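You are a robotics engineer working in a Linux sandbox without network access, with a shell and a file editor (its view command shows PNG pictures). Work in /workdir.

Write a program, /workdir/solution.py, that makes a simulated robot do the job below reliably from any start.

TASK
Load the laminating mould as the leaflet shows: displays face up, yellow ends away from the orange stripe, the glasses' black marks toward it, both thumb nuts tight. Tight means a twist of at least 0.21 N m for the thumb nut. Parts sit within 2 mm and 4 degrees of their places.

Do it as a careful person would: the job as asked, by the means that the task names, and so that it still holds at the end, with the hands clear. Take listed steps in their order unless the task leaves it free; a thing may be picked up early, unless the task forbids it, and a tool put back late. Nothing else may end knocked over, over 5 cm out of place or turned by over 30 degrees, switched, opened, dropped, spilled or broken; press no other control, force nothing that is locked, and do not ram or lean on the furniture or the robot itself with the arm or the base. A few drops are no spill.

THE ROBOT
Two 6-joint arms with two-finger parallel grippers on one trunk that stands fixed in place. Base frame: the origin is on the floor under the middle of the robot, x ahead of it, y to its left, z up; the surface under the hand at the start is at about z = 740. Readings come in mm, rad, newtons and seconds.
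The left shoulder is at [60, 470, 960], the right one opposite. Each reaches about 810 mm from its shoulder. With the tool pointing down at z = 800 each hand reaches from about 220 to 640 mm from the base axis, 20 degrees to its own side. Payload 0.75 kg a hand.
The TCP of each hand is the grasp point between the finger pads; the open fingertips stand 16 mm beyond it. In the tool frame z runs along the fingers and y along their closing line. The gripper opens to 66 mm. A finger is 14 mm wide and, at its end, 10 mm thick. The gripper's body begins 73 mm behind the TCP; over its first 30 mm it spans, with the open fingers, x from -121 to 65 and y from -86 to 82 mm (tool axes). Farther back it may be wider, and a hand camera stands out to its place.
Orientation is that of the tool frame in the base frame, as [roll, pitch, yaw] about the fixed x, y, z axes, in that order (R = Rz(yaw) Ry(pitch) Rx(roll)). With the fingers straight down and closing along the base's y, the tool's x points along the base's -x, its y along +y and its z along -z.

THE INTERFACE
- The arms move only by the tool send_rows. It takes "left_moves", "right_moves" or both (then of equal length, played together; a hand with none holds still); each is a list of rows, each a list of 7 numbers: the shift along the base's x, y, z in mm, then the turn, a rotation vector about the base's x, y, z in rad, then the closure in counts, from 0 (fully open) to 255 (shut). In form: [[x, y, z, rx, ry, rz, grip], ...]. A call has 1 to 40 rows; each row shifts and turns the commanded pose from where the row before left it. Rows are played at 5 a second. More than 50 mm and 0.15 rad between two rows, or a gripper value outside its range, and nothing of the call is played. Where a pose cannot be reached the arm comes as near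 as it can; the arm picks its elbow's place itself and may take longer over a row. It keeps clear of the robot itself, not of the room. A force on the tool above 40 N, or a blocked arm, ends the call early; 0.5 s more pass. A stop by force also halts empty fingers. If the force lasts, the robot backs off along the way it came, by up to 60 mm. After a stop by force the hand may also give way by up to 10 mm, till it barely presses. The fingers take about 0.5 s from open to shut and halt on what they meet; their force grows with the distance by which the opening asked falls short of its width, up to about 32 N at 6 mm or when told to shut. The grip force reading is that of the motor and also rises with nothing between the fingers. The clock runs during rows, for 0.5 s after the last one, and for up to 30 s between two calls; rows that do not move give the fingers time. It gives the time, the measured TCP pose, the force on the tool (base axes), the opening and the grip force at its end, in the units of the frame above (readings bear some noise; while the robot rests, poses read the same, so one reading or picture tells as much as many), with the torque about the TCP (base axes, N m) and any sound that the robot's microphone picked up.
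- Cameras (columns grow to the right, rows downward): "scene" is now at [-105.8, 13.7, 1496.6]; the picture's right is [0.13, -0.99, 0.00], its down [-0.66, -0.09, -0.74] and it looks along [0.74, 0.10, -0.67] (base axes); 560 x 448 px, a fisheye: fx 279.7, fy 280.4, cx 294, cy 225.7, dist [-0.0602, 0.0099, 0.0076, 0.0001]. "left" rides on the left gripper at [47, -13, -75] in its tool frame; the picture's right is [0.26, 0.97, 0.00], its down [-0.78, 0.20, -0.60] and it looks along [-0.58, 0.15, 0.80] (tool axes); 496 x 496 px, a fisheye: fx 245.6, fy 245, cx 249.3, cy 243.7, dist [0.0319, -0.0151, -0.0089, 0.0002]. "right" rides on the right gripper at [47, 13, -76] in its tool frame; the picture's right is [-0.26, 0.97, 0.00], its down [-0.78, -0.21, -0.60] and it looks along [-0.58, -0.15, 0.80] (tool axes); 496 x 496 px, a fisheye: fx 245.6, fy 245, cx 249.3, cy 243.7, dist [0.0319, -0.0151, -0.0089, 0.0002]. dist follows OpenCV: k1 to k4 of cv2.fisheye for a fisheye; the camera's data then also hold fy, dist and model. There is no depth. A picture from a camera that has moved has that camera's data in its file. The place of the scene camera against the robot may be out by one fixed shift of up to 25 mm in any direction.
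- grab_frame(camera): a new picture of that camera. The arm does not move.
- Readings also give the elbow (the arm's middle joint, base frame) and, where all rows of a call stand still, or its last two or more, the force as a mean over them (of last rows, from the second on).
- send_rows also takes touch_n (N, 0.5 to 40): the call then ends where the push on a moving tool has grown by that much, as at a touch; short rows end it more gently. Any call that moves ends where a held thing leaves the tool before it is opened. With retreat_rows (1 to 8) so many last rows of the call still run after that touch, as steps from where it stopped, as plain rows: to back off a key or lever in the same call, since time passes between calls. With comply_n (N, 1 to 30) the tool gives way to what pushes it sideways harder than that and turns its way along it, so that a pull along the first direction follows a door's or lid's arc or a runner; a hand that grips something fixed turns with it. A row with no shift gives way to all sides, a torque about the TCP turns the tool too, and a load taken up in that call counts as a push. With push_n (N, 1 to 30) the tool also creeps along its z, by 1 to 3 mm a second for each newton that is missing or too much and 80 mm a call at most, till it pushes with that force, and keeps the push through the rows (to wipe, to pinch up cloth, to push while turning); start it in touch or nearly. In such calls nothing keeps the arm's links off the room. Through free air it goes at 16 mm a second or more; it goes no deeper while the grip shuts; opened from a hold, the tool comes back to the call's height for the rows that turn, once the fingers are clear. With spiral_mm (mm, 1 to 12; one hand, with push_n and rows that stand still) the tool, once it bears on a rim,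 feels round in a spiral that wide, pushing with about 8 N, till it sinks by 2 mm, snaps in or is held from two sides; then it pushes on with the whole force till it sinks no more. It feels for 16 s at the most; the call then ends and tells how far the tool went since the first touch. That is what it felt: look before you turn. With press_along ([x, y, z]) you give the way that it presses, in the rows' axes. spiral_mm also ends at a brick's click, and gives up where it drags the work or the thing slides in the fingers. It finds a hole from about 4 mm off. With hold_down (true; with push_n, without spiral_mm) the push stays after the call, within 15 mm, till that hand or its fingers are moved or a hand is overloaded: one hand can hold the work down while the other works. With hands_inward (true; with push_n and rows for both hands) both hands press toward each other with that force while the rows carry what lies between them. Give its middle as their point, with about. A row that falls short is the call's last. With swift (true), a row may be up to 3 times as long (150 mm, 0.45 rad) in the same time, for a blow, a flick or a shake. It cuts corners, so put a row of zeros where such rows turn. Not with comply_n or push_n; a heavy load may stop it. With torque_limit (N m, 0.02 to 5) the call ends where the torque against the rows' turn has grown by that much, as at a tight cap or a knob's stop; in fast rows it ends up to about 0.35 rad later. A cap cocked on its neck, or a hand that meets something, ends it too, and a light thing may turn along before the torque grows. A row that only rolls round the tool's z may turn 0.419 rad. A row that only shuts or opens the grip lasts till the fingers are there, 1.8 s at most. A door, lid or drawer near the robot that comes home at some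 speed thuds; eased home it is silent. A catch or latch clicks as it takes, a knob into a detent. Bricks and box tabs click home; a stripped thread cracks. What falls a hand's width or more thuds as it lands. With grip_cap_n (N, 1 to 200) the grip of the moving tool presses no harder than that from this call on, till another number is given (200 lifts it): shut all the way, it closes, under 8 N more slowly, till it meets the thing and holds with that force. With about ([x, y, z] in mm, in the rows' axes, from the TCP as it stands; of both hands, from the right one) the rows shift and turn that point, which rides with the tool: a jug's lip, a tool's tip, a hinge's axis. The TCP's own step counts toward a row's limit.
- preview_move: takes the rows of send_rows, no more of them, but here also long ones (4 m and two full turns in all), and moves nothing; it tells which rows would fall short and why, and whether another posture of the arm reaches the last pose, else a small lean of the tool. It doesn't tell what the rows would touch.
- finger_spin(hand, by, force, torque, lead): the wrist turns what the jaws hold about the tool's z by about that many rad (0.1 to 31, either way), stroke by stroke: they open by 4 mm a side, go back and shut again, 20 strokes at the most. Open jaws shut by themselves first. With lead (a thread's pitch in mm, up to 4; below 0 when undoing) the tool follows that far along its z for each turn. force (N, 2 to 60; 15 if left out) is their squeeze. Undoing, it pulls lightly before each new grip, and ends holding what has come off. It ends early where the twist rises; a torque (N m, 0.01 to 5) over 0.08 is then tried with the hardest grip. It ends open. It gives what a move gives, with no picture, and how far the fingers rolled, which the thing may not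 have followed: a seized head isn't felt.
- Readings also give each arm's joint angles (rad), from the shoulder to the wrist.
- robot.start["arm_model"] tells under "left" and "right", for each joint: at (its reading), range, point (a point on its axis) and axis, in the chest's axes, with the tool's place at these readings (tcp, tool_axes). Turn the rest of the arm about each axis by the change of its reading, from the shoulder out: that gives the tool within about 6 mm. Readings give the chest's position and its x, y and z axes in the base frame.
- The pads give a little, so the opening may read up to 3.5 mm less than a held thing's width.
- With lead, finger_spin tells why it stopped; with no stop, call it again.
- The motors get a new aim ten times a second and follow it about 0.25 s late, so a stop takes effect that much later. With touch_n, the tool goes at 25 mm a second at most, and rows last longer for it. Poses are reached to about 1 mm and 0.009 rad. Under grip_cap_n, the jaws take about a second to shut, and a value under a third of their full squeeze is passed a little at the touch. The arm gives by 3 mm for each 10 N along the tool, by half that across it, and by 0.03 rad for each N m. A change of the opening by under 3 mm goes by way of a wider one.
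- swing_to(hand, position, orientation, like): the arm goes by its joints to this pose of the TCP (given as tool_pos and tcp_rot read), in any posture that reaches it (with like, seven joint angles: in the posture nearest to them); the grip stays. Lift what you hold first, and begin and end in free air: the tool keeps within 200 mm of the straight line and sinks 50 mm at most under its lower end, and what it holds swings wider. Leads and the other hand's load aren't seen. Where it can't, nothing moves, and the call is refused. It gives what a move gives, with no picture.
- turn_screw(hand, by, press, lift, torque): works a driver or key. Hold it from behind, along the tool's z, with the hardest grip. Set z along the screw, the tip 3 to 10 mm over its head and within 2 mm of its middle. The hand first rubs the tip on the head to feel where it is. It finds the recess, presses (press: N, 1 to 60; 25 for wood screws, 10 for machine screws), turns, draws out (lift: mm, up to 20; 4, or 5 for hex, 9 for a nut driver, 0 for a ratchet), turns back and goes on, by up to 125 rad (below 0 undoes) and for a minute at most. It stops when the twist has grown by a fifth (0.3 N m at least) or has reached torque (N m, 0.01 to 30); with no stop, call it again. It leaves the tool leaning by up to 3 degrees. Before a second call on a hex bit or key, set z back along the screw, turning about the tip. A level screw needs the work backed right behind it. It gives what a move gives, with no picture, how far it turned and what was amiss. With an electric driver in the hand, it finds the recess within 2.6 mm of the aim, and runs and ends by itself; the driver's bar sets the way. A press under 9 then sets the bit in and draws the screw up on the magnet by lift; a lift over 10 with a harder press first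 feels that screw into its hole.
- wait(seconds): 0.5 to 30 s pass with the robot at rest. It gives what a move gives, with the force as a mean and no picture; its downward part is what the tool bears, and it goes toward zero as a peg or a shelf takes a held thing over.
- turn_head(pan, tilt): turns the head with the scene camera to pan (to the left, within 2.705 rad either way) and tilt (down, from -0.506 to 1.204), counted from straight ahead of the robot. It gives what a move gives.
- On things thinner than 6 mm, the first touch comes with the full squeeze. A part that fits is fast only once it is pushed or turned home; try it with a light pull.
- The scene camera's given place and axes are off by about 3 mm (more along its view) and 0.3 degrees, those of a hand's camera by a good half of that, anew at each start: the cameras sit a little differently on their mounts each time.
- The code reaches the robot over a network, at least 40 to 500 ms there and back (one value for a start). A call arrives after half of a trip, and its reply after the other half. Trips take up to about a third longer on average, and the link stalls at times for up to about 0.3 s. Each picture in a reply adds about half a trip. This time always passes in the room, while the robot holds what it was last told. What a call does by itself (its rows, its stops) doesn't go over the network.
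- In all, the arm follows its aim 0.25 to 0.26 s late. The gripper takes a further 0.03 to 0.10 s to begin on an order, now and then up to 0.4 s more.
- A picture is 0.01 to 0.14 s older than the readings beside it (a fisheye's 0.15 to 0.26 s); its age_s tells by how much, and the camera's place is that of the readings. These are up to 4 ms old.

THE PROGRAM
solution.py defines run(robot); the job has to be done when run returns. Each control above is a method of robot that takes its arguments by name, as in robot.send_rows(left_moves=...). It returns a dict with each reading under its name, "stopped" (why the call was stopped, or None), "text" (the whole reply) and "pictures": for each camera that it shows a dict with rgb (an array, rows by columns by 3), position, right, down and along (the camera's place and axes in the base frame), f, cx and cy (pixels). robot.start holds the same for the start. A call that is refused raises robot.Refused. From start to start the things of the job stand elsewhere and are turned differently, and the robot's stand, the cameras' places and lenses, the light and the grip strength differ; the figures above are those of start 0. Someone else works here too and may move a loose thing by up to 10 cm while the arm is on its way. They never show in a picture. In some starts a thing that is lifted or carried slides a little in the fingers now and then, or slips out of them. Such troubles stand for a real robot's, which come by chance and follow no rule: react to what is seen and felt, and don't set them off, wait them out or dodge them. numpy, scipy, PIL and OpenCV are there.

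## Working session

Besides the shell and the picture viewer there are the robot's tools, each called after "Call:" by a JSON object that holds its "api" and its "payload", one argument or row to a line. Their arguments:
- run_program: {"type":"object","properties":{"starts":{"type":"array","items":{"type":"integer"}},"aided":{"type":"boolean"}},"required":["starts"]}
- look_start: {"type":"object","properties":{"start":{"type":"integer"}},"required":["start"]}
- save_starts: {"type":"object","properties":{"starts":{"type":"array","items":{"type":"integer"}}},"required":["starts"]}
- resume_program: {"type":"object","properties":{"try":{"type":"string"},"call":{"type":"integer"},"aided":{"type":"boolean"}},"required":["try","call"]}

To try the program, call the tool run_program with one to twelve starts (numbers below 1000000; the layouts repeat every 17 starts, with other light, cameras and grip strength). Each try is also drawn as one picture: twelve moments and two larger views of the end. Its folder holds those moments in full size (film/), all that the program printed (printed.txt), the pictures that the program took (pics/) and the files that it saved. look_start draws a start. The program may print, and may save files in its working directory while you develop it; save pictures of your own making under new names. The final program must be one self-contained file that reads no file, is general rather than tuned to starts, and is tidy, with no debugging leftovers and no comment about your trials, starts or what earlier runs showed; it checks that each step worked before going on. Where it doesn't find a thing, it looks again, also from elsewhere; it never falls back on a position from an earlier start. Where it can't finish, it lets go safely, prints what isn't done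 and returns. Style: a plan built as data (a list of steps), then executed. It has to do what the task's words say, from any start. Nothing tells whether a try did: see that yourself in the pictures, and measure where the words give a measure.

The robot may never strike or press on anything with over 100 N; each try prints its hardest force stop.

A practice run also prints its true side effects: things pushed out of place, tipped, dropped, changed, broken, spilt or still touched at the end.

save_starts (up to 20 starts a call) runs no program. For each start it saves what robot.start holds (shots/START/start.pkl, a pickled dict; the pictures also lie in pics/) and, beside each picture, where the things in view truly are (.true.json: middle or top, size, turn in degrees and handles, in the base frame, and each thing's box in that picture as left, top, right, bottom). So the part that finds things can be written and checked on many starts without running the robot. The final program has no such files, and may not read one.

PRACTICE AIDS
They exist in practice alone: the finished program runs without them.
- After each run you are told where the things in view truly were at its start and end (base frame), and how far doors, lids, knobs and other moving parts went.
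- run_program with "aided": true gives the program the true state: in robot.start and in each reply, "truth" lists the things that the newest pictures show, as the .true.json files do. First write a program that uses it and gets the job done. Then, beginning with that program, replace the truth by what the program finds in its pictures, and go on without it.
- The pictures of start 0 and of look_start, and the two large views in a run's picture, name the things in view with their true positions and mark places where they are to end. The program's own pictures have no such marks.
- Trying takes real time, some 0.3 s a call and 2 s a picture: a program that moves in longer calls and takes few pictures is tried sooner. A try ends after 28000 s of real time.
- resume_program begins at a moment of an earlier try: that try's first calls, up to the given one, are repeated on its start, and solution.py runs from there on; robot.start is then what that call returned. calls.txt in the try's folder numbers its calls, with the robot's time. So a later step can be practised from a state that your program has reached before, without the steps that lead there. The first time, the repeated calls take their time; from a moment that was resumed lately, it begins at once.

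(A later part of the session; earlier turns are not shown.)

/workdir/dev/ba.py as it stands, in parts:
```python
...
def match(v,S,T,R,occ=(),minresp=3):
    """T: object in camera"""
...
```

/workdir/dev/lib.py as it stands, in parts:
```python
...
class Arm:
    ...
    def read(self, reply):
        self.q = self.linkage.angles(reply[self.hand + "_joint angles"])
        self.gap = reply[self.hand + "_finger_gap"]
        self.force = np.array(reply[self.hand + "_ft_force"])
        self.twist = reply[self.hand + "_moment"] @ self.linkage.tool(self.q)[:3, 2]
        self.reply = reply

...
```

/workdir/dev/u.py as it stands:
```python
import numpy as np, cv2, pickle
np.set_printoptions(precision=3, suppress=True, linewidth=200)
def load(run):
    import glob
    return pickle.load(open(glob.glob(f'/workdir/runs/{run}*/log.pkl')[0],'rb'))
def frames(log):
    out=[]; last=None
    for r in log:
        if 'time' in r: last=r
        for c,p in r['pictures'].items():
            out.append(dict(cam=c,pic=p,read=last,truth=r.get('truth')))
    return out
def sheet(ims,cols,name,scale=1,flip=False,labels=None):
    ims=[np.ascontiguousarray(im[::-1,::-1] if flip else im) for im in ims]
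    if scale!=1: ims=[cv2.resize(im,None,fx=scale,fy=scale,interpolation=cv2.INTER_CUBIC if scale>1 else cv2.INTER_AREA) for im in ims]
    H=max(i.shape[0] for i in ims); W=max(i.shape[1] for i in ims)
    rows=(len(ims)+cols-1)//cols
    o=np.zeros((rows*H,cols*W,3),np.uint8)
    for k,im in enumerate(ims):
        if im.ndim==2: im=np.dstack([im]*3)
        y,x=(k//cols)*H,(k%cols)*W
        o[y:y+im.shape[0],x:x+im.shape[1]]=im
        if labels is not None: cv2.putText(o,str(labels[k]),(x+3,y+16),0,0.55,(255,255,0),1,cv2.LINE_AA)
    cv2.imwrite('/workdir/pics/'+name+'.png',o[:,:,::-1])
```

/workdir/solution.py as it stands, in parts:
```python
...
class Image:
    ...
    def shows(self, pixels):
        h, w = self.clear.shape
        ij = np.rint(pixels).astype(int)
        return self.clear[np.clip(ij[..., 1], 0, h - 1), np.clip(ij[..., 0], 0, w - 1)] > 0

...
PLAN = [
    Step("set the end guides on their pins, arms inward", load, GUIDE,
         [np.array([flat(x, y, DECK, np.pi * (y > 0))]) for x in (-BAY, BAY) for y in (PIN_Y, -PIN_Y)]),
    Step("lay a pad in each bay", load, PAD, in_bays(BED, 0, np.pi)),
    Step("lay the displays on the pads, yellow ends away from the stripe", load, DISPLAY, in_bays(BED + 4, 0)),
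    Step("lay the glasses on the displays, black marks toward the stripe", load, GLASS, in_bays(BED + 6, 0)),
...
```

```bash
cd /workdir/dev && cat > t81.py <<'E'
import glob,re,numpy as np
res=[]
for f in sorted(glob.glob('../runs/03*_start*/notes.txt')+glob.glob('../runs/02[78]_start*/notes.txt')):
    L=open(f).read().split('\n'); fr={}; cur=[]; out=[]
    nut=None
    for l in L:
        m=re.match(r'\[\d+\] nut \[\s*(\S+)',l)
        if m: nut=float(m.group(1))>0
        if ' rolled ' in l:
            cur=[]
            if l.endswith('None') and float(l.split()[3])<37: fr.setdefault(nut,[]).append(-float(l.split()[-2]))
        if ' tq ' in l: cur.append(-float(l.split()[2]))
        if 'home?' in l and nut in fr: out.append((np.mean(fr[nut]),np.std(fr[nut]),np.mean(cur[-2:]),len(cur)))
    res+=out
A=np.array(res); print(len(A)); np.set_printoptions(precision=3,suppress=True)
print('friction mean, sd, final, n'); print(np.percentile(A,[0,5,25,50,75,95,100],axis=0))
print('final-friction',np.percentile(A[:,2]-A[:,0],[0,5,25,50,75,95,100]))
E
python t81.py
```

```text
78
friction mean, sd, final, n
[[ 0.056  0.007  0.37   2.   ]
 [ 0.066  0.012  0.37   2.   ]
 [ 0.075  0.017  0.385  4.   ]
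 [ 0.086  0.023  0.4    7.   ]
 [ 0.093  0.028  0.43  12.   ]
 [ 0.103  0.033  0.506 19.   ]
 [ 0.107  0.039  0.6   21.   ]]
final-friction [0.271 0.28  0.296 0.313 0.354 0.415 0.52 ]
```

```bash
cd /workdir/dev && python - <<'E'
f='../src/10_math.py'
s=open(f).read()
doc='''"""Loads the laminating mould as its leaflet shows.

The steps are listed in PLAN, near the end of this file. Things are found and followed by fitting their edges to the pictures;
one filter holds their poses together with the errors of the arms and cameras. Each move is planned from that belief,
and its outcome is checked by sight or feel before the next one. Lengths are in mm, angles in rad, poses are 4 x 4 matrices.
"""
'''
if not s.startswith('"""'): open(f,'w').write(doc+s)
E
python final.py write; cp ../solution.py ../cache/final_032.py; head -20 ../solution.py; grep -n "print\|open(\|truth\|pickle" ../solution.py; tail -14 ../solution.py; python -c "
import importlib.util
sp=importlib.util.spec_from_file_location('s','/workdir/solution.py'); m=importlib.util.module_from_spec(sp); sp.loader.exec_module(m); print(len(m.PLAN))"
```

```text
2622 lines; longest 149 ; over 150: 0
"""Loads the laminating mould as its leaflet shows.

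The steps are listed in PLAN, near the end of this file. Things are found and followed by fitting their edges to the pictures;
one filter holds their poses together with the errors of the arms and cameras. Each move is planned from that belief,
and its outcome is checked by sight or feel before the next one. Lengths are in mm, angles in rad, poses are 4 x 4 matrices.
"""
import contextlib
import copy
import functools
import itertools
from dataclasses import dataclass

import cv2
import numpy as np
from scipy.optimize import linear_sum_assignment
from scipy.spatial.transform import Rotation

TABLE, OPEN = 740.0, 66.0
LOW, HIGH = np.array([240.0, -520.0]), np.array([760.0, 560.0])     # corners of the table's working part
BACK = np.array([600.0, -900.0]), np.array([900.0, 600.0])          # those of the part where the leaflets stand
2619:        print(f"Stopped: {trouble}. Not done:", "; ".join(step.text for step in left))
        bench.travel(arm, arm.parked)


def run(robot):
    bench, left = Bench(robot), list(PLAN)
    try:
        take_stock(bench)
        while left:
            carry_out(bench, left[0])
            left.pop(0)
    except Exception as trouble:        # whatever stops the job, the hands are to be withdrawn
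        print(f"Stopped: {trouble}. Not done:", "; ".join(step.text for step in left))
    for arm in sorted(bench.arms, key=lambda arm: arm.load is None):
        withdraw(bench, arm)
7
```

Call:
{"api": "run_program", "payload": {
  "starts": [105,106,107,108,109,110,111,112,113,114,115,116]
}}

```text
start 105: the program ran to its end; ended at 1701 s after 581 calls; force stops 0; side effects: none; picture: runs/032_start105/film.png
truly, at the start (base frame, mm): laminating mould middle [357.0, 159.0, 766.0], turned -85.0 degrees; end guide middle [335.0, -58.0, 751.0], turned 91.0 degrees; end guide middle [353.0, -213.0, 751.0], turned 153.0 degrees; end guide middle [503.0, -117.0, 751.0], turned 151.0 degrees; end guide middle [658.0, -86.0, 751.0], turned -125.0 degrees; silicone pad middle [555.0, 492.0, 750.0], turned 63.0 degrees; silicone pad middle [633.0, 365.0, 750.0], turned -112.0 degrees; bare display middle [557.0, 87.0, 754.0], turned -77.0 degrees; bare display middle [623.0, 244.0, 750.0], turned 122.0 degrees; cover glass middle [618.0, 196.0, 752.0], turned 171.0 degrees; cover glass middle [563.0, 108.0, 752.0], turned -26.0 degrees; press plate middle [375.0, 439.0, 759.0], turned -75.0 degrees; thumb nut middle [489.0, -213.0, 748.0], turned -97.0 degrees; thumb nut middle [435.0, -46.0, 748.0], turned -46.0 degrees; battery cell middle [345.0, -305.0, 743.0], turned -84.0 degrees; sheet rest middle [557.0, 234.0, 745.0], turned -90.0 degrees
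truly, at the end (base frame, mm): laminating mould middle [354.0, 160.0, 766.0], turned -85.0 degrees; end guide middle [286.0, 201.0, 765.0], turned 96.0 degrees; end guide middle [296.0, 106.0, 765.0], turned 95.0 degrees; end guide middle [413.0, 213.0, 765.0], turned -85.0 degrees; end guide middle [422.0, 118.0, 765.0], turned -85.0 degrees; press plate middle [354.0, 160.0, 790.0], turned 95.0 degrees; thumb nut middle [344.0, 263.0, 789.0], turned -64.0 degrees; thumb nut middle [364.0, 56.0, 789.0], turned 88.0 degrees; battery cell middle [345.0, -370.0, 743.0], turned -90.0 degrees; earpiece middle [425.0, -370.0, 743.0], turned -96.0 degrees; battery cell middle [345.0, -305.0, 743.0], turned -84.0 degrees; front camera middle [505.0, -370.0, 743.0], turned -90.0 degrees; parts rest middle [585.0, -500.0, 745.0], turned -90.0 degrees; main board middle [435.0, -305.0, 743.0], turned -90.0 degrees

start 106: the program ran to its end; ended at 2057 s after 693 calls; force stops 0; side effects: none; picture: runs/032_start106/film.png
truly, at the start (base frame, mm): laminating mould middle [364.0, 34.0, 766.0], turned -86.0 degrees; end guide middle [326.0, -245.0, 751.0], turned 162.0 degrees; end guide middle [442.0, -170.0, 751.0], turned 74.0 degrees; end guide middle [405.0, -305.0, 751.0], turned 179.0 degrees; end guide middle [520.0, -191.0, 751.0], turned 100.0 degrees; silicone pad middle [513.0, 130.0, 753.0], turned 6.0 degrees; silicone pad middle [640.0, 289.0, 749.0], turned 23.0 degrees; bare display middle [566.0, 238.0, 752.0], turned 64.0 degrees; bare display middle [593.0, 58.0, 752.0], turned 143.0 degrees; cover glass middle [617.0, 267.0, 756.0], turned 43.0 degrees; cover glass middle [585.0, -21.0, 753.0], turned 65.0 degrees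; press plate middle [341.0, 335.0, 759.0], turned -94.0 degrees; thumb nut middle [629.0, -264.0, 748.0], turned 134.0 degrees; thumb nut middle [608.0, -153.0, 748.0], turned -178.0 degrees; battery cell middle [345.0, -405.0, 743.0], turned -84.0 degrees; zoom camera middle [505.0, -365.0, 744.0], turned -90.0 degrees
truly, at the end (base frame, mm): laminating mould middle [364.0, 34.0, 766.0], turned -86.0 degrees; end guide middle [424.0, 86.0, 765.0], turned -86.0 degrees; end guide middle [297.0, 78.0, 765.0], turned 94.0 degrees; end guide middle [303.0, -19.0, 765.0], turned 94.0 degrees; end guide middle [430.0, -10.0, 765.0], turned -86.0 degrees; press plate middle [363.0, 35.0, 790.0], turned -87.0 degrees; thumb nut middle [371.0, -70.0, 789.0], turned 63.0 degrees; thumb nut middle [357.0, 138.0, 789.0], turned 15.0 degrees; battery cell middle [345.0, -470.0, 743.0], turned -90.0 degrees; earpiece middle [425.0, -470.0, 743.0], turned -96.0 degrees; battery cell middle [345.0, -405.0, 743.0], turned -84.0 degrees; main board middle [435.0, -405.0, 743.0], turned -90.0 degrees; front camera middle [505.0, -470.0, 743.0], turned -90.0 degrees; wide camera middle [505.0, -415.0, 744.0], turned -90.0 degrees; parts rest middle [585.0, -600.0, 745.0], turned -90.0 degrees; zoom camera middle [505.0, -365.0, 744.0], turned -90.0 degrees

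start 107: the program ran to its end; ended at 1737 s after 627 calls; force stops 0; side effects: none; picture: runs/032_start107/film.png
truly, at the start (base frame, mm): laminating mould middle [374.0, -105.0, 766.0], turned -99.0 degrees; end guide middle [332.0, -345.0, 751.0], turned -169.0 degrees; end guide middle [322.0, -416.0, 751.0], turned -3.0 degrees; end guide middle [464.0, -419.0, 751.0], turned 93.0 degrees; end guide middle [492.0, -323.0, 751.0], turned 149.0 degrees; silicone pad middle [595.0, 247.0, 752.0], turned -83.0 degrees; silicone pad middle [605.0, 161.0, 752.0], turned -95.0 degrees; bare display middle [605.0, -216.0, 752.0], turned 79.0 degrees; bare display middle [562.0, -97.0, 754.0], turned -179.0 degrees; cover glass middle [625.0, -156.0, 755.0], turned 35.0 degrees; cover glass middle [627.0, -115.0, 752.0], turned 55.0 degrees; press plate middle [423.0, 167.0, 759.0], turned -94.0 degrees; thumb nut middle [316.0, -285.0, 748.0], turned 136.0 degrees; thumb nut middle [619.0, -320.0, 748.0], turned -135.0 degrees; zoom camera middle [505.0, -465.0, 744.0], turned -90.0 degrees; main board middle [435.0, -505.0, 743.0], turned -90.0 degrees
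truly, at the end (base frame, mm): laminating mould middle [372.0, -106.0, 766.0], turned -99.0 degrees; end guide middle [301.0, -143.0, 765.0], turned 81.0 degrees; end guide middle [317.0, -48.0, 765.0], turned 80.0 degrees; end guide middle [427.0, -163.0, 765.0], turned -99.0 degrees; end guide middle [442.0, -69.0, 765.0], turned -99.0 degrees; bare display middle [364.0, -153.0, 769.0], turned -100.0 degrees; cover glass middle [364.0, -153.0, 770.0], turned -99.0 degrees; press plate middle [371.0, -106.0, 790.0], turned -100.0 degrees; thumb nut middle [355.0, -208.0, 789.0], turned -180.0 degrees; thumb nut middle [389.0, -3.0, 789.0], turned -86.0 degrees; battery cell middle [345.0, -570.0, 743.0], turned -90.0 degrees; battery cell middle [345.0, -505.0, 743.0], turned -84.0 degrees; main board middle [435.0, -505.0, 743.0], turned -90.0 degrees; copper shield lid middle [585.0, -642.0, 753.0], turned -90.0 degrees; parts rest middle [585.0, -700.0, 745.0], turned -90.0 degrees

start 108: the program ran to its end; ended at 2319 s after 752 calls; force stops 1, the hardest at 40 N; side effects: none; picture: runs/032_start108/film.png
truly, at the start (base frame, mm): laminating mould middle [361.0, -8.0, 766.0], turned -90.0 degrees; end guide middle [298.0, -224.0, 751.0], turned -55.0 degrees; end guide middle [396.0, -185.0, 751.0], turned 171.0 degrees; end guide middle [415.0, -302.0, 751.0], turned -118.0 degrees; end guide middle [307.0, -341.0, 751.0], turned -43.0 degrees; silicone pad middle [621.0, 365.0, 750.0], turned 119.0 degrees; silicone pad middle [591.0, 70.0, 753.0], turned 60.0 degrees; bare display middle [663.0, 138.0, 741.0], turned -164.0 degrees; bare display middle [574.0, -8.0, 752.0], turned -139.0 degrees; cover glass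 middle [555.0, 157.0, 752.0], turned -86.0 degrees; cover glass middle [652.0, -72.0, 743.0], turned 9.0 degrees; press plate middle [409.0, 281.0, 759.0], turned -88.0 degrees; thumb nut middle [541.0, -365.0, 748.0], turned -166.0 degrees; thumb nut middle [524.0, -238.0, 748.0], turned 104.0 degrees; battery cell middle [345.0, -455.0, 743.0], turned -84.0 degrees; zoom camera middle [505.0, -415.0, 744.0], turned -90.0 degrees
truly, at the end (base frame, mm): laminating mould middle [361.0, -8.0, 766.0], turned -89.0 degrees; end guide middle [298.0, -56.0, 765.0], turned 91.0 degrees; end guide middle [424.0, 41.0, 765.0], turned -90.0 degrees; end guide middle [425.0, -55.0, 765.0], turned -89.0 degrees; end guide middle [297.0, 40.0, 765.0], turned 91.0 degrees; press plate middle [360.0, -7.0, 790.0], turned -90.0 degrees; thumb nut middle [362.0, -112.0, 789.0], turned 33.0 degrees; thumb nut middle [360.0, 96.0, 789.0], turned 1.0 degrees; battery cell middle [345.0, -520.0, 743.0], turned -90.0 degrees; battery cell middle [345.0, -455.0, 743.0], turned -84.0 degrees; earpiece middle [425.0, -520.0, 743.0], turned -96.0 degrees; main board middle [435.0, -455.0, 743.0], turned -90.0 degrees; zoom camera middle [505.0, -415.0, 744.0], turned -90.0 degrees; parts rest middle [585.0, -650.0, 745.0], turned -90.0 degrees

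start 109: the program ran to its end; ended at 1186 s after 333 calls; force stops 0; side effects: none; picture: runs/032_start109/film.png
truly, at the start (base frame, mm): laminating mould middle [390.0, 7.0, 766.0], turned -91.0 degrees; end guide middle [293.0, -204.0, 751.0], turned -85.0 degrees; end guide middle [702.0, -166.0, 751.0], turned -172.0 degrees; end guide middle [474.0, -275.0, 751.0], turned 1.0 degrees; end guide middle [368.0, -305.0, 751.0], turned 111.0 degrees; silicone pad middle [568.0, 398.0, 749.0], turned 124.0 degrees; silicone pad middle [592.0, 298.0, 753.0], turned -169.0 degrees; bare display middle [667.0, 109.0, 741.0], turned 179.0 degrees; bare display middle [564.0, 9.0, 754.0], turned -21.0 degrees; cover glass middle [547.0, 283.0, 754.0], turned -134.0 degrees; cover glass middle [544.0, -39.0, 752.0], turned 0.0 degrees; press plate middle [342.0, 270.0, 759.0], turned -84.0 degrees; thumb nut middle [590.0, -235.0, 748.0], turned -46.0 degrees; thumb nut middle [528.0, -223.0, 748.0], turned -90.0 degrees; sheet rest middle [552.0, 127.0, 745.0], turned -90.0 degrees; battery cell middle [345.0, -405.0, 743.0], turned -84.0 degrees
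truly, at the end (base frame, mm): laminating mould middle [390.0, 7.0, 766.0], turned -91.0 degrees; end guide middle [326.0, -41.0, 765.0], turned 90.0 degrees; end guide middle [487.0, -4.0, 754.0], turned -90.0 degrees; end guide middle [453.0, -42.0, 765.0], turned -90.0 degrees; end guide middle [327.0, 55.0, 765.0], turned 90.0 degrees; silicone pad middle [568.0, 398.0, 749.0], turned 124.0 degrees; silicone pad middle [592.0, 298.0, 753.0], turned -169.0 degrees; bare display middle [667.0, 109.0, 741.0], turned 179.0 degrees; bare display middle [564.0, 10.0, 754.0], turned -20.0 degrees; cover glass middle [547.0, 283.0, 754.0], turned -134.0 degrees; cover glass middle [544.0, -39.0, 752.0], turned 0.0 degrees; press plate middle [342.0, 270.0, 759.0], turned -84.0 degrees; thumb nut middle [590.0, -235.0, 748.0], turned -46.0 degrees; thumb nut middle [528.0, -223.0, 748.0], turned -90.0 degrees; battery cell middle [345.0, -470.0, 743.0], turned -90.0 degrees; earpiece middle [425.0, -470.0, 743.0], turned -96.0 degrees
Stopped: no hand gets at the end guide. Not done: set the end guides on their pins, arms inward; lay a pad in each bay; lay the displays on the pads, yellow ends away from the stripe; lay the glasses on the displays, black marks toward the stripe; set the press plate over the studs; set a thumb nut on each stud; tighten both thumb nuts

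start 110: the program ran to its end; ended at 2269 s after 649 calls; force stops 0; side effects: none; picture: runs/032_start110/film.png
truly, at the start (base frame, mm): laminating mould middle [364.0, -91.0, 766.0], turned -87.0 degrees; end guide middle [635.0, -284.0, 751.0], turned 168.0 degrees; end guide middle [408.0, -378.0, 751.0], turned -141.0 degrees; end guide middle [444.0, -287.0, 751.0], turned -87.0 degrees; end guide middle [738.0, -338.0, 751.0], turned 15.0 degrees; silicone pad middle [617.0, 314.0, 749.0], turned -95.0 degrees; silicone pad middle [590.0, 220.0, 752.0], turned 101.0 degrees; bare display middle [668.0, 122.0, 741.0], turned 12.0 degrees; bare display middle [609.0, -127.0, 749.0], turned 117.0 degrees; cover glass middle [520.0, 172.0, 752.0], turned 121.0 degrees; cover glass middle [543.0, 57.0, 752.0], turned 93.0 degrees; press plate middle [356.0, 222.0, 759.0], turned 84.0 degrees; thumb nut middle [517.0, -276.0, 748.0], turned 90.0 degrees; thumb nut middle [378.0, -282.0, 748.0], turned 67.0 degrees; sheet rest middle [556.0, 55.0, 745.0], turned -90.0 degrees; zoom camera middle [505.0, -465.0, 744.0], turned -90.0 degrees
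truly, at the end (base frame, mm): laminating mould middle [364.0, -91.0, 766.0], turned -87.0 degrees; end guide middle [425.0, -41.0, 765.0], turned -87.0 degrees; end guide middle [302.0, -142.0, 765.0], turned 93.0 degrees; end guide middle [429.0, -136.0, 765.0], turned -87.0 degrees; end guide middle [298.0, -47.0, 765.0], turned 93.0 degrees; bare display middle [361.0, -44.0, 769.0], turned -88.0 degrees; bare display middle [365.0, -139.0, 769.0], turned -87.0 degrees; cover glass middle [361.0, -44.0, 771.0], turned -88.0 degrees; cover glass middle [527.0, 90.0, 744.0], turned 91.0 degrees; press plate middle [356.0, 222.0, 759.0], turned 84.0 degrees; thumb nut middle [517.0, -276.0, 748.0], turned 90.0 degrees; thumb nut middle [378.0, -282.0, 748.0], turned 67.0 degrees; battery cell middle [345.0, -570.0, 743.0], turned -90.0 degrees; battery cell middle [345.0, -505.0, 743.0], turned -84.0 degrees; main board middle [435.0, -505.0, 743.0], turned -90.0 degrees; copper shield lid middle [585.0, -642.0, 753.0], turned -90.0 degrees
Stopped: the fingers missed the glass. Not done: lay the glasses on the displays, black marks toward the stripe; set the press plate over the studs; set a thumb nut on each stud; tighten both thumb nuts

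start 111: the program ran to its end; ended at 2622 s after 722 calls; force stops 0; side effects: none; picture: runs/032_start111/film.png
truly, at the start (base frame, mm): laminating mould middle [330.0, 25.0, 766.0], turned -90.0 degrees; end guide middle [356.0, -130.0, 751.0], turned -167.0 degrees; end guide middle [614.0, -266.0, 751.0], turned -65.0 degrees; end guide middle [332.0, -204.0, 751.0], turned -34.0 degrees; end guide middle [488.0, -180.0, 751.0], turned -103.0 degrees; silicone pad middle [587.0, 439.0, 744.0], turned -142.0 degrees; silicone pad middle [588.0, 271.0, 751.0], turned -126.0 degrees; bare display middle [499.0, -49.0, 754.0], turned 75.0 degrees; bare display middle [571.0, -7.0, 752.0], turned -124.0 degrees; cover glass middle [521.0, -61.0, 752.0], turned -122.0 degrees; cover glass middle [519.0, 30.0, 754.0], turned 99.0 degrees; press plate middle [331.0, 316.0, 759.0], turned -81.0 degrees; thumb nut middle [627.0, -115.0, 748.0], turned 129.0 degrees; thumb nut middle [398.0, -309.0, 748.0], turned 85.0 degrees; zoom camera middle [455.0, -365.0, 744.0], turned -90.0 degrees; sheet rest middle [522.0, 148.0, 745.0], turned -92.0 degrees
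truly, at the end (base frame, mm): laminating mould middle [328.0, 25.0, 766.0], turned -89.0 degrees; end guide middle [264.0, 73.0, 765.0], turned 91.0 degrees; end guide middle [391.0, 74.0, 765.0], turned -89.0 degrees; end guide middle [265.0, -23.0, 765.0], turned 90.0 degrees; end guide middle [392.0, -22.0, 765.0], turned -89.0 degrees; press plate middle [327.0, 26.0, 790.0], turned -89.0 degrees; thumb nut middle [327.0, 129.0, 789.0], turned 171.0 degrees; thumb nut middle [329.0, -79.0, 789.0], turned -61.0 degrees; battery cell middle [295.0, -470.0, 743.0], turned -90.0 degrees; earpiece middle [375.0, -470.0, 743.0], turned -96.0 degrees; battery cell middle [295.0, -405.0, 743.0], turned -84.0 degrees; main board middle [385.0, -405.0, 743.0], turned -90.0 degrees; wide camera middle [455.0, -415.0, 744.0], turned -90.0 degrees; parts rest middle [535.0, -600.0, 745.0], turned -90.0 degrees; zoom camera middle [455.0, -365.0, 744.0], turned -90.0 degrees

start 112: the program ran to its end; ended at 1658 s after 581 calls; force stops 0; side effects: none; picture: runs/032_start112/film.png
truly, at the start (base frame, mm): laminating mould middle [357.0, 35.0, 766.0], turned -87.0 degrees; end guide middle [317.0, -313.0, 751.0], turned 102.0 degrees; end guide middle [350.0, -174.0, 751.0], turned 96.0 degrees; end guide middle [519.0, -138.0, 751.0], turned -179.0 degrees; end guide middle [516.0, -297.0, 751.0], turned 121.0 degrees; silicone pad middle [545.0, 394.0, 753.0], turned -95.0 degrees; silicone pad middle [612.0, 291.0, 750.0], turned 76.0 degrees; bare display middle [591.0, 6.0, 749.0], turned -33.0 degrees; bare display middle [593.0, 163.0, 751.0], turned 119.0 degrees; cover glass middle [637.0, 261.0, 741.0], turned -174.0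 degrees; cover glass middle [597.0, 137.0, 749.0], turned -106.0 degrees; press plate middle [357.0, 307.0, 759.0], turned 90.0 degrees; thumb nut middle [614.0, -208.0, 748.0], turned 105.0 degrees; thumb nut middle [446.0, -250.0, 748.0], turned 120.0 degrees; sheet rest middle [534.0, 169.0, 745.0], turned -93.0 degrees; battery cell middle [345.0, -405.0, 743.0], turned -84.0 degrees
truly, at the end (base frame, mm): laminating mould middle [356.0, 35.0, 766.0], turned -86.0 degrees; end guide middle [295.0, -17.0, 765.0], turned 94.0 degrees; end guide middle [289.0, 79.0, 765.0], turned 94.0 degrees; end guide middle [417.0, 87.0, 765.0], turned -87.0 degrees; end guide middle [422.0, -9.0, 765.0], turned -87.0 degrees; press plate middle [356.0, 35.0, 790.0], turned 93.0 degrees; thumb nut middle [349.0, 138.0, 789.0], turned 109.0 degrees; thumb nut middle [362.0, -69.0, 789.0], turned 106.0 degrees; battery cell middle [345.0, -470.0, 743.0], turned -90.0 degrees; earpiece middle [425.0, -470.0, 743.0], turned -96.0 degrees; battery cell middle [345.0, -405.0, 743.0], turned -84.0 degrees; main board middle [435.0, -405.0, 743.0], turned -90.0 degrees; wide camera middle [505.0, -415.0, 744.0], turned -90.0 degrees; parts rest middle [585.0, -600.0, 745.0], turned -90.0 degrees; zoom camera middle [505.0, -365.0, 744.0], turned -90.0 degrees

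start 113: the program ran to its end; ended at 1760 s after 552 calls; force stops 0; side effects: none; picture: runs/032_start113/film.png
truly, at the start (base frame, mm): laminating mould middle [366.0, 38.0, 766.0], turned -90.0 degrees; end guide middle [628.0, -338.0, 751.0], turned -59.0 degrees; end guide middle [492.0, -168.0, 751.0], turned 108.0 degrees; end guide middle [397.0, -281.0, 751.0], turned 117.0 degrees; end guide middle [301.0, -270.0, 751.0], turned -1.0 degrees; silicone pad middle [648.0, 418.0, 748.0], turned -92.0 degrees; silicone pad middle [618.0, 283.0, 752.0], turned 101.0 degrees; bare display middle [580.0, -46.0, 752.0], turned -4.0 degrees; bare display middle [515.0, 151.0, 752.0], turned -174.0 degrees; cover glass middle [646.0, 224.0, 750.0], turned 92.0 degrees; cover glass middle [610.0, 36.0, 751.0], turned 97.0 degrees; press plate middle [395.0, 299.0, 759.0], turned -88.0 degrees; thumb nut middle [683.0, -178.0, 748.0], turned -105.0 degrees; thumb nut middle [329.0, -162.0, 748.0], turned -158.0 degrees; sheet rest middle [563.0, 150.0, 745.0], turned -90.0 degrees; battery cell middle [345.0, -405.0, 743.0], turned -84.0 degrees
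truly, at the end (base frame, mm): laminating mould middle [365.0, 38.0, 766.0], turned -89.0 degrees; end guide middle [301.0, 85.0, 765.0], turned 91.0 degrees; end guide middle [429.0, -9.0, 765.0], turned -89.0 degrees; end guide middle [428.0, 87.0, 765.0], turned -89.0 degrees; end guide middle [302.0, -11.0, 765.0], turned 91.0 degrees; cover glass middle [365.0, 86.0, 771.0], turned -89.0 degrees; cover glass middle [366.0, -10.0, 771.0], turned -89.0 degrees; press plate middle [365.0, 39.0, 790.0], turned 91.0 degrees; thumb nut middle [364.0, 142.0, 789.0], turned -121.0 degrees; thumb nut middle [366.0, -66.0, 790.0], turned 4.0 degrees; battery cell middle [345.0, -470.0, 743.0], turned -90.0 degrees; earpiece middle [425.0, -470.0, 743.0], turned -96.0 degrees; battery cell middle [345.0, -405.0, 743.0], turned -84.0 degrees; main board middle [435.0, -405.0, 743.0], turned -90.0 degrees; wide camera middle [505.0, -415.0, 744.0], turned -90.0 degrees; parts rest middle [585.0, -600.0, 745.0], turned -90.0 degrees

start 114: the program ran to its end; ended at 2003 s after 646 calls; force stops 0; side effects: none; picture: runs/032_start114/film.png
truly, at the start (base frame, mm): laminating mould middle [365.0, 31.0, 766.0], turned -91.0 degrees; end guide middle [314.0, -183.0, 751.0], turned -179.0 degrees; end guide middle [408.0, -301.0, 751.0], turned -50.0 degrees; end guide middle [410.0, -184.0, 751.0], turned 82.0 degrees; end guide middle [541.0, -284.0, 751.0], turned 127.0 degrees; silicone pad middle [554.0, 403.0, 750.0], turned 79.0 degrees; silicone pad middle [631.0, 293.0, 751.0], turned 80.0 degrees; bare display middle [516.0, 220.0, 750.0], turned 70.0 degrees; bare display middle [625.0, 67.0, 752.0], turned 49.0 degrees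; cover glass middle [585.0, 60.0, 754.0], turned -7.0 degrees; cover glass middle [657.0, -89.0, 743.0], turned -176.0 degrees; press plate middle [335.0, 326.0, 759.0], turned -104.0 degrees; thumb nut middle [672.0, -256.0, 748.0], turned -114.0 degrees; thumb nut middle [493.0, -206.0, 748.0], turned -158.0 degrees; battery cell middle [345.0, -405.0, 743.0], turned -84.0 degrees; zoom camera middle [505.0, -365.0, 744.0], turned -90.0 degrees
truly, at the end (base frame, mm): laminating mould middle [365.0, 31.0, 766.0], turned -90.0 degrees; end guide middle [301.0, -16.0, 765.0], turned 90.0 degrees; end guide middle [302.0, 80.0, 765.0], turned 89.0 degrees; end guide middle [428.0, -17.0, 765.0], turned -90.0 degrees; end guide middle [429.0, 79.0, 765.0], turned -91.0 degrees; cover glass middle [364.0, -16.0, 770.0], turned -91.0 degrees; press plate middle [366.0, 32.0, 790.0], turned 89.0 degrees; thumb nut middle [366.0, 135.0, 789.0], turned -52.0 degrees; thumb nut middle [364.0, -73.0, 789.0], turned -13.0 degrees; battery cell middle [345.0, -470.0, 743.0], turned -90.0 degrees; earpiece middle [425.0, -470.0, 743.0], turned -96.0 degrees; battery cell middle [345.0, -405.0, 743.0], turned -84.0 degrees; main board middle [435.0, -405.0, 743.0], turned -90.0 degrees; wide camera middle [505.0, -415.0, 744.0], turned -90.0 degrees; parts rest middle [585.0, -600.0, 745.0], turned -90.0 degrees; zoom camera middle [505.0, -365.0, 744.0], turned -90.0 degrees

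start 115: the program ran to its end; ended at 1699 s after 566 calls; force stops 0; side effects: none; picture: runs/032_start115/film.png
truly, at the start (base frame, mm): laminating mould middle [327.0, 70.0, 766.0], turned -88.0 degrees; end guide middle [303.0, -110.0, 751.0], turned -84.0 degrees; end guide middle [315.0, -231.0, 751.0], turned 177.0 degrees; end guide middle [571.0, -116.0, 751.0], turned 141.0 degrees; end guide middle [515.0, -217.0, 751.0], turned -56.0 degrees; silicone pad middle [569.0, 427.0, 753.0], turned 87.0 degrees; silicone pad middle [517.0, 338.0, 753.0], turned -92.0 degrees; bare display middle [549.0, 4.0, 750.0], turned -97.0 degrees; bare display middle [507.0, 121.0, 752.0], turned -64.0 degrees; cover glass middle [501.0, 229.0, 752.0], turned 45.0 degrees; cover glass middle [503.0, 18.0, 754.0], turned 97.0 degrees; press plate middle [295.0, 372.0, 759.0], turned -83.0 degrees; thumb nut middle [616.0, 161.0, 748.0], turned 149.0 degrees; thumb nut middle [483.0, -130.0, 748.0], turned 144.0 degrees; sheet rest middle [508.0, 204.0, 745.0], turned -94.0 degrees; battery cell middle [295.0, -355.0, 743.0], turned -84.0 degrees
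truly, at the end (base frame, mm): laminating mould middle [325.0, 71.0, 766.0], turned -87.0 degrees; end guide middle [387.0, 122.0, 765.0], turned -87.0 degrees; end guide middle [260.0, 116.0, 765.0], turned 93.0 degrees; end guide middle [391.0, 26.0, 765.0], turned -87.0 degrees; end guide middle [264.0, 19.0, 765.0], turned 93.0 degrees; press plate middle [324.0, 71.0, 790.0], turned 93.0 degrees; thumb nut middle [320.0, 175.0, 789.0], turned -24.0 degrees; thumb nut middle [330.0, -33.0, 789.0], turned -50.0 degrees; battery cell middle [295.0, -420.0, 743.0], turned -90.0 degrees; earpiece middle [375.0, -420.0, 743.0], turned -96.0 degrees; battery cell middle [295.0, -355.0, 743.0], turned -84.0 degrees; front camera middle [455.0, -420.0, 743.0], turned -90.0 degrees; parts rest middle [535.0, -550.0, 745.0], turned -90.0 degrees; main board middle [385.0, -355.0, 743.0], turned -90.0 degrees; wide camera middle [455.0, -365.0, 744.0], turned -90.0 degrees; zoom camera middle [455.0, -315.0, 744.0], turned -90.0 degrees

start 116: the program ran to its end; ended at 1982 s after 620 calls; force stops 0; side effects: none; picture: runs/032_start116/film.png
truly, at the start (base frame, mm): laminating mould middle [369.0, -74.0, 766.0], turned -90.0 degrees; end guide middle [310.0, -410.0, 751.0], turned -123.0 degrees; end guide middle [432.0, -388.0, 751.0], turned -61.0 degrees; end guide middle [463.0, -290.0, 751.0], turned 28.0 degrees; end guide middle [580.0, -288.0, 751.0], turned -8.0 degrees; silicone pad middle [535.0, 256.0, 753.0], turned -85.0 degrees; silicone pad middle [626.0, 196.0, 749.0], turned 153.0 degrees; bare display middle [632.0, 63.0, 749.0], turned -100.0 degrees; bare display middle [573.0, -78.0, 753.0], turned 29.0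 degrees; cover glass middle [636.0, -402.0, 741.0], turned -155.0 degrees; cover glass middle [570.0, -142.0, 752.0], turned 30.0 degrees; press plate middle [353.0, 202.0, 759.0], turned -89.0 degrees; thumb nut middle [717.0, -263.0, 748.0], turned -143.0 degrees; thumb nut middle [367.0, -287.0, 748.0], turned -49.0 degrees; sheet rest middle [561.0, 32.0, 745.0], turned -83.0 degrees; battery cell middle [345.0, -505.0, 743.0], turned -84.0 degrees
truly, at the end (base frame, mm): laminating mould middle [368.0, -74.0, 766.0], turned -90.0 degrees; end guide middle [305.0, -122.0, 765.0], turned 91.0 degrees; end guide middle [304.0, -26.0, 765.0], turned 90.0 degrees; end guide middle [432.0, -121.0, 765.0], turned -90.0 degrees; end guide middle [432.0, -26.0, 765.0], turned -90.0 degrees; press plate middle [369.0, -75.0, 790.0], turned 90.0 degrees; thumb nut middle [368.0, 30.0, 789.0], turned 44.0 degrees; thumb nut middle [368.0, -178.0, 789.0], turned -93.0 degrees; battery cell middle [345.0, -570.0, 743.0], turned -90.0 degrees; battery cell middle [345.0, -505.0, 743.0], turned -84.0 degrees; main board middle [435.0, -505.0, 743.0], turned -90.0 degrees; zoom camera middle [505.0, -465.0, 744.0], turned -90.0 degrees; copper shield lid middle [585.0, -642.0, 753.0], turned -90.0 degrees; parts rest middle [585.0, -700.0, 745.0], turned -90.0 degrees
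```

```bash
cd /workdir/runs/032_start109; ls; ls pics | wc -l; ls pics | tail -8; ls film; sed -n 120,180p calls.txt | cut -c1-160 | awk '{printf "%s; ", $0}'; cat pics/$(ls pics | tail -2 | grep json) | head -c 700
```

```text
calls.txt
film
film.png
pics
printed.txt
solution.py
296
375_right.json
375_right.png
376_right.json
376_right.png
378_right.json
378_right.png
379_right.json
379_right.png
00_0s.png
01_19s.png
02_70s.png
03_104s.png
04_158s.png
05_238s.png
06_339s.png
07_439s.png
08_655s.png
09_845s.png
10_1124s.png
11_1186s.png
120 310.2 s send_rows; 121 313.3 s send_rows; 122 313.4 s grab_frame; 123 319.1 s send_rows; 124 319.1 s grab_frame; 125 322.5 s send_rows; 126 322.5 s grab_frame; 127 324.7 s send_rows; 128 325.9 s send_rows; 129 325.9 s grab_frame; 130 328.1 s send_rows; 131 330.5 s send_rows; 132 331.9 s send_rows; 133 331.9 s grab_frame; 134 339.1 s send_rows; 135 339.1 s grab_frame; 136 342.6 s send_rows; 137 342.7 s grab_frame; 138 344.3 s send_rows; 139 345.5 s send_rows; 140 346.8 s send_rows; 141 348.7 s send_rows; 142 350.7 s send_rows; 143 353.2 s send_rows; 144 353.2 s grab_frame; 145 358.8 s send_rows; 146 358.9 s grab_frame; 147 365.1 s send_rows; 148 365.2 s grab_frame; 149 366.8 s send_rows; 150 368.0 s send_rows; 151 368.1 s grab_frame; 152 370.0 s send_rows; 153 372.3 s send_rows; 154 373.7 s send_rows; 155 373.7 s grab_frame; 156 377.1 s send_rows; 157 377.2 s grab_frame; 158 380.7 s send_rows; 159 380.8 s grab_frame; 160 382.5 s send_rows; 161 384.3 s send_rows; 162 386.2 s send_rows; 163 388.5 s send_rows; 164 388.6 s grab_frame; 165 392.9 s send_rows; 166 394.7 s send_rows; 167 396.6 s send_rows; 168 402.5 s send_rows; 169 402.6 s grab_frame; 170 406.7 s send_rows; 171 406.8 s grab_frame; 172 438.8 s send_rows; 173 438.9 s grab_frame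; 174 446.4 s send_rows; 175 446.5 s grab_frame; 176 449.9 s send_rows; 177 450.0 s grab_frame; 178 469.8 s send_rows; 179 469.8 s grab_frame; 180 470.0 s grab_frame; {"position": [459.4, -48.6, 916.2], "right": [0.8135, 0.5773, -0.0709], "down": [0.5335, -0.6924, 0.4858], "along": [0.2313, -0.4329, -0.8713], "f": 245.6, "cx": 249.3, "cy": 243.7, "fy": 245.0, "dist": [0.0319, -0.0151, -0.0089, 0.0002], "model": "fisheye", "age_s": 0.167}
```

View /workdir/runs/032_start109/film.png

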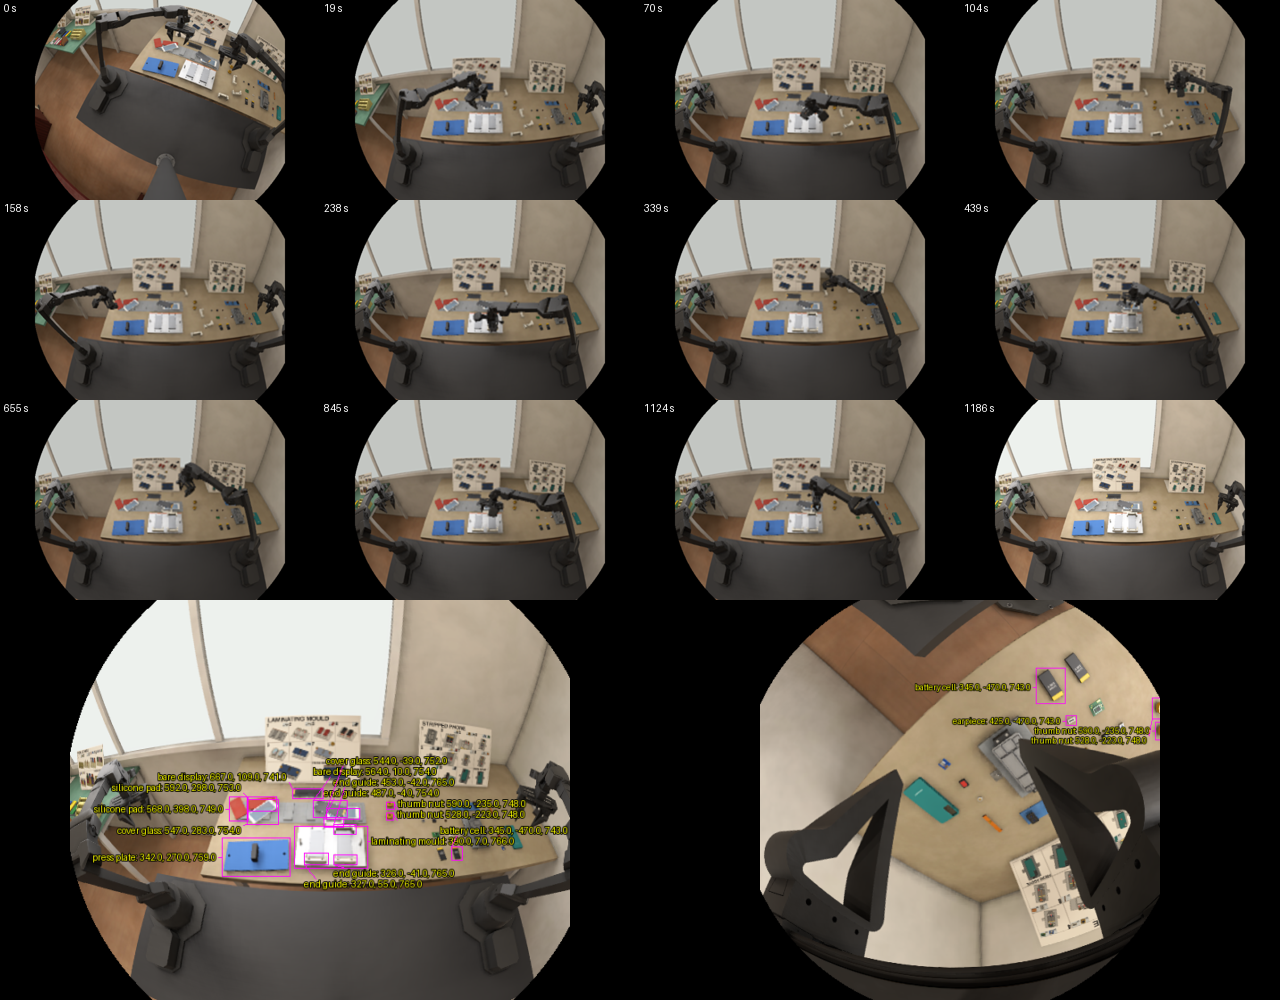

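```bash
cd /workdir/dev && cat > v3.py <<'E'
"""v3.py run n,n,..|lo-hi [step]: saved pictures of an unaided run"""
from ba import *
import sys,glob
fs=sorted(glob.glob(f'../runs/{sys.argv[1].replace("_","_start")}/pics/*.png'),key=lambda f:int(f.split('/')[-1].split('_')[0])); num=lambda f:int(f.split('/')[-1].split('_')[0])
sel=[]
for x in sys.argv[2].split(','):
    lo,hi=map(int,x.split('-')) if '-' in x else (int(x),int(x))
    sel+=[f for f in fs if lo<=num(f)<=hi]
sel=sel[::int(sys.argv[3]) if len(sys.argv)>3 else 1]
print([num(f) for f in sel])
ims=[cv2.resize(cv2.imread(f)[40:440,48:448,::-1],(470,470),interpolation=cv2.INTER_CUBIC) for f in sel]
sheet(ims,min(4,len(ims)),'a',labels=[str(num(f)) for f in sel])
E
ls ../runs/032_start109/pics | grep png | cut -d_ -f1 | tr '\n' ' '; python v3.py 032_109 166-200
```

```text
000 000 000 007 010 014 017 020 023 027 031 034 037 039 042 044 047 049 052 054 057 059 062 066 068 071 073 075 078 080 082 086 090 093 099 102 106 109 114 116 120 127 130 133 137 140 143 149 152 154 157 161 164 166 173 176 178 181 185 187 190 195 201 203 206 208 210 213 214 216 219 222 224 226 229 230 233 235 238 240 242 244 245 248 250 252 255 258 260 264 266 268 270 271 273 276 278 280 283 285 286 288 290 293 295 297 299 300 302 304 307 309 311 313 315 317 320 323 326 328 332 334 335 337 339 341 344 346 348 350 352 355 356 358 359 361 362 364 365 367 368 370 371 373 375 376 378 379 [166, 173, 176, 178, 181, 185, 187, 190, 195]
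```

```bash
cd /workdir/dev && python v3.py 032_109 185-206,210,213,214,350,356,364,379
```

```text
[185, 187, 190, 195, 201, 203, 206, 210, 213, 214, 350, 356, 364, 379]
```

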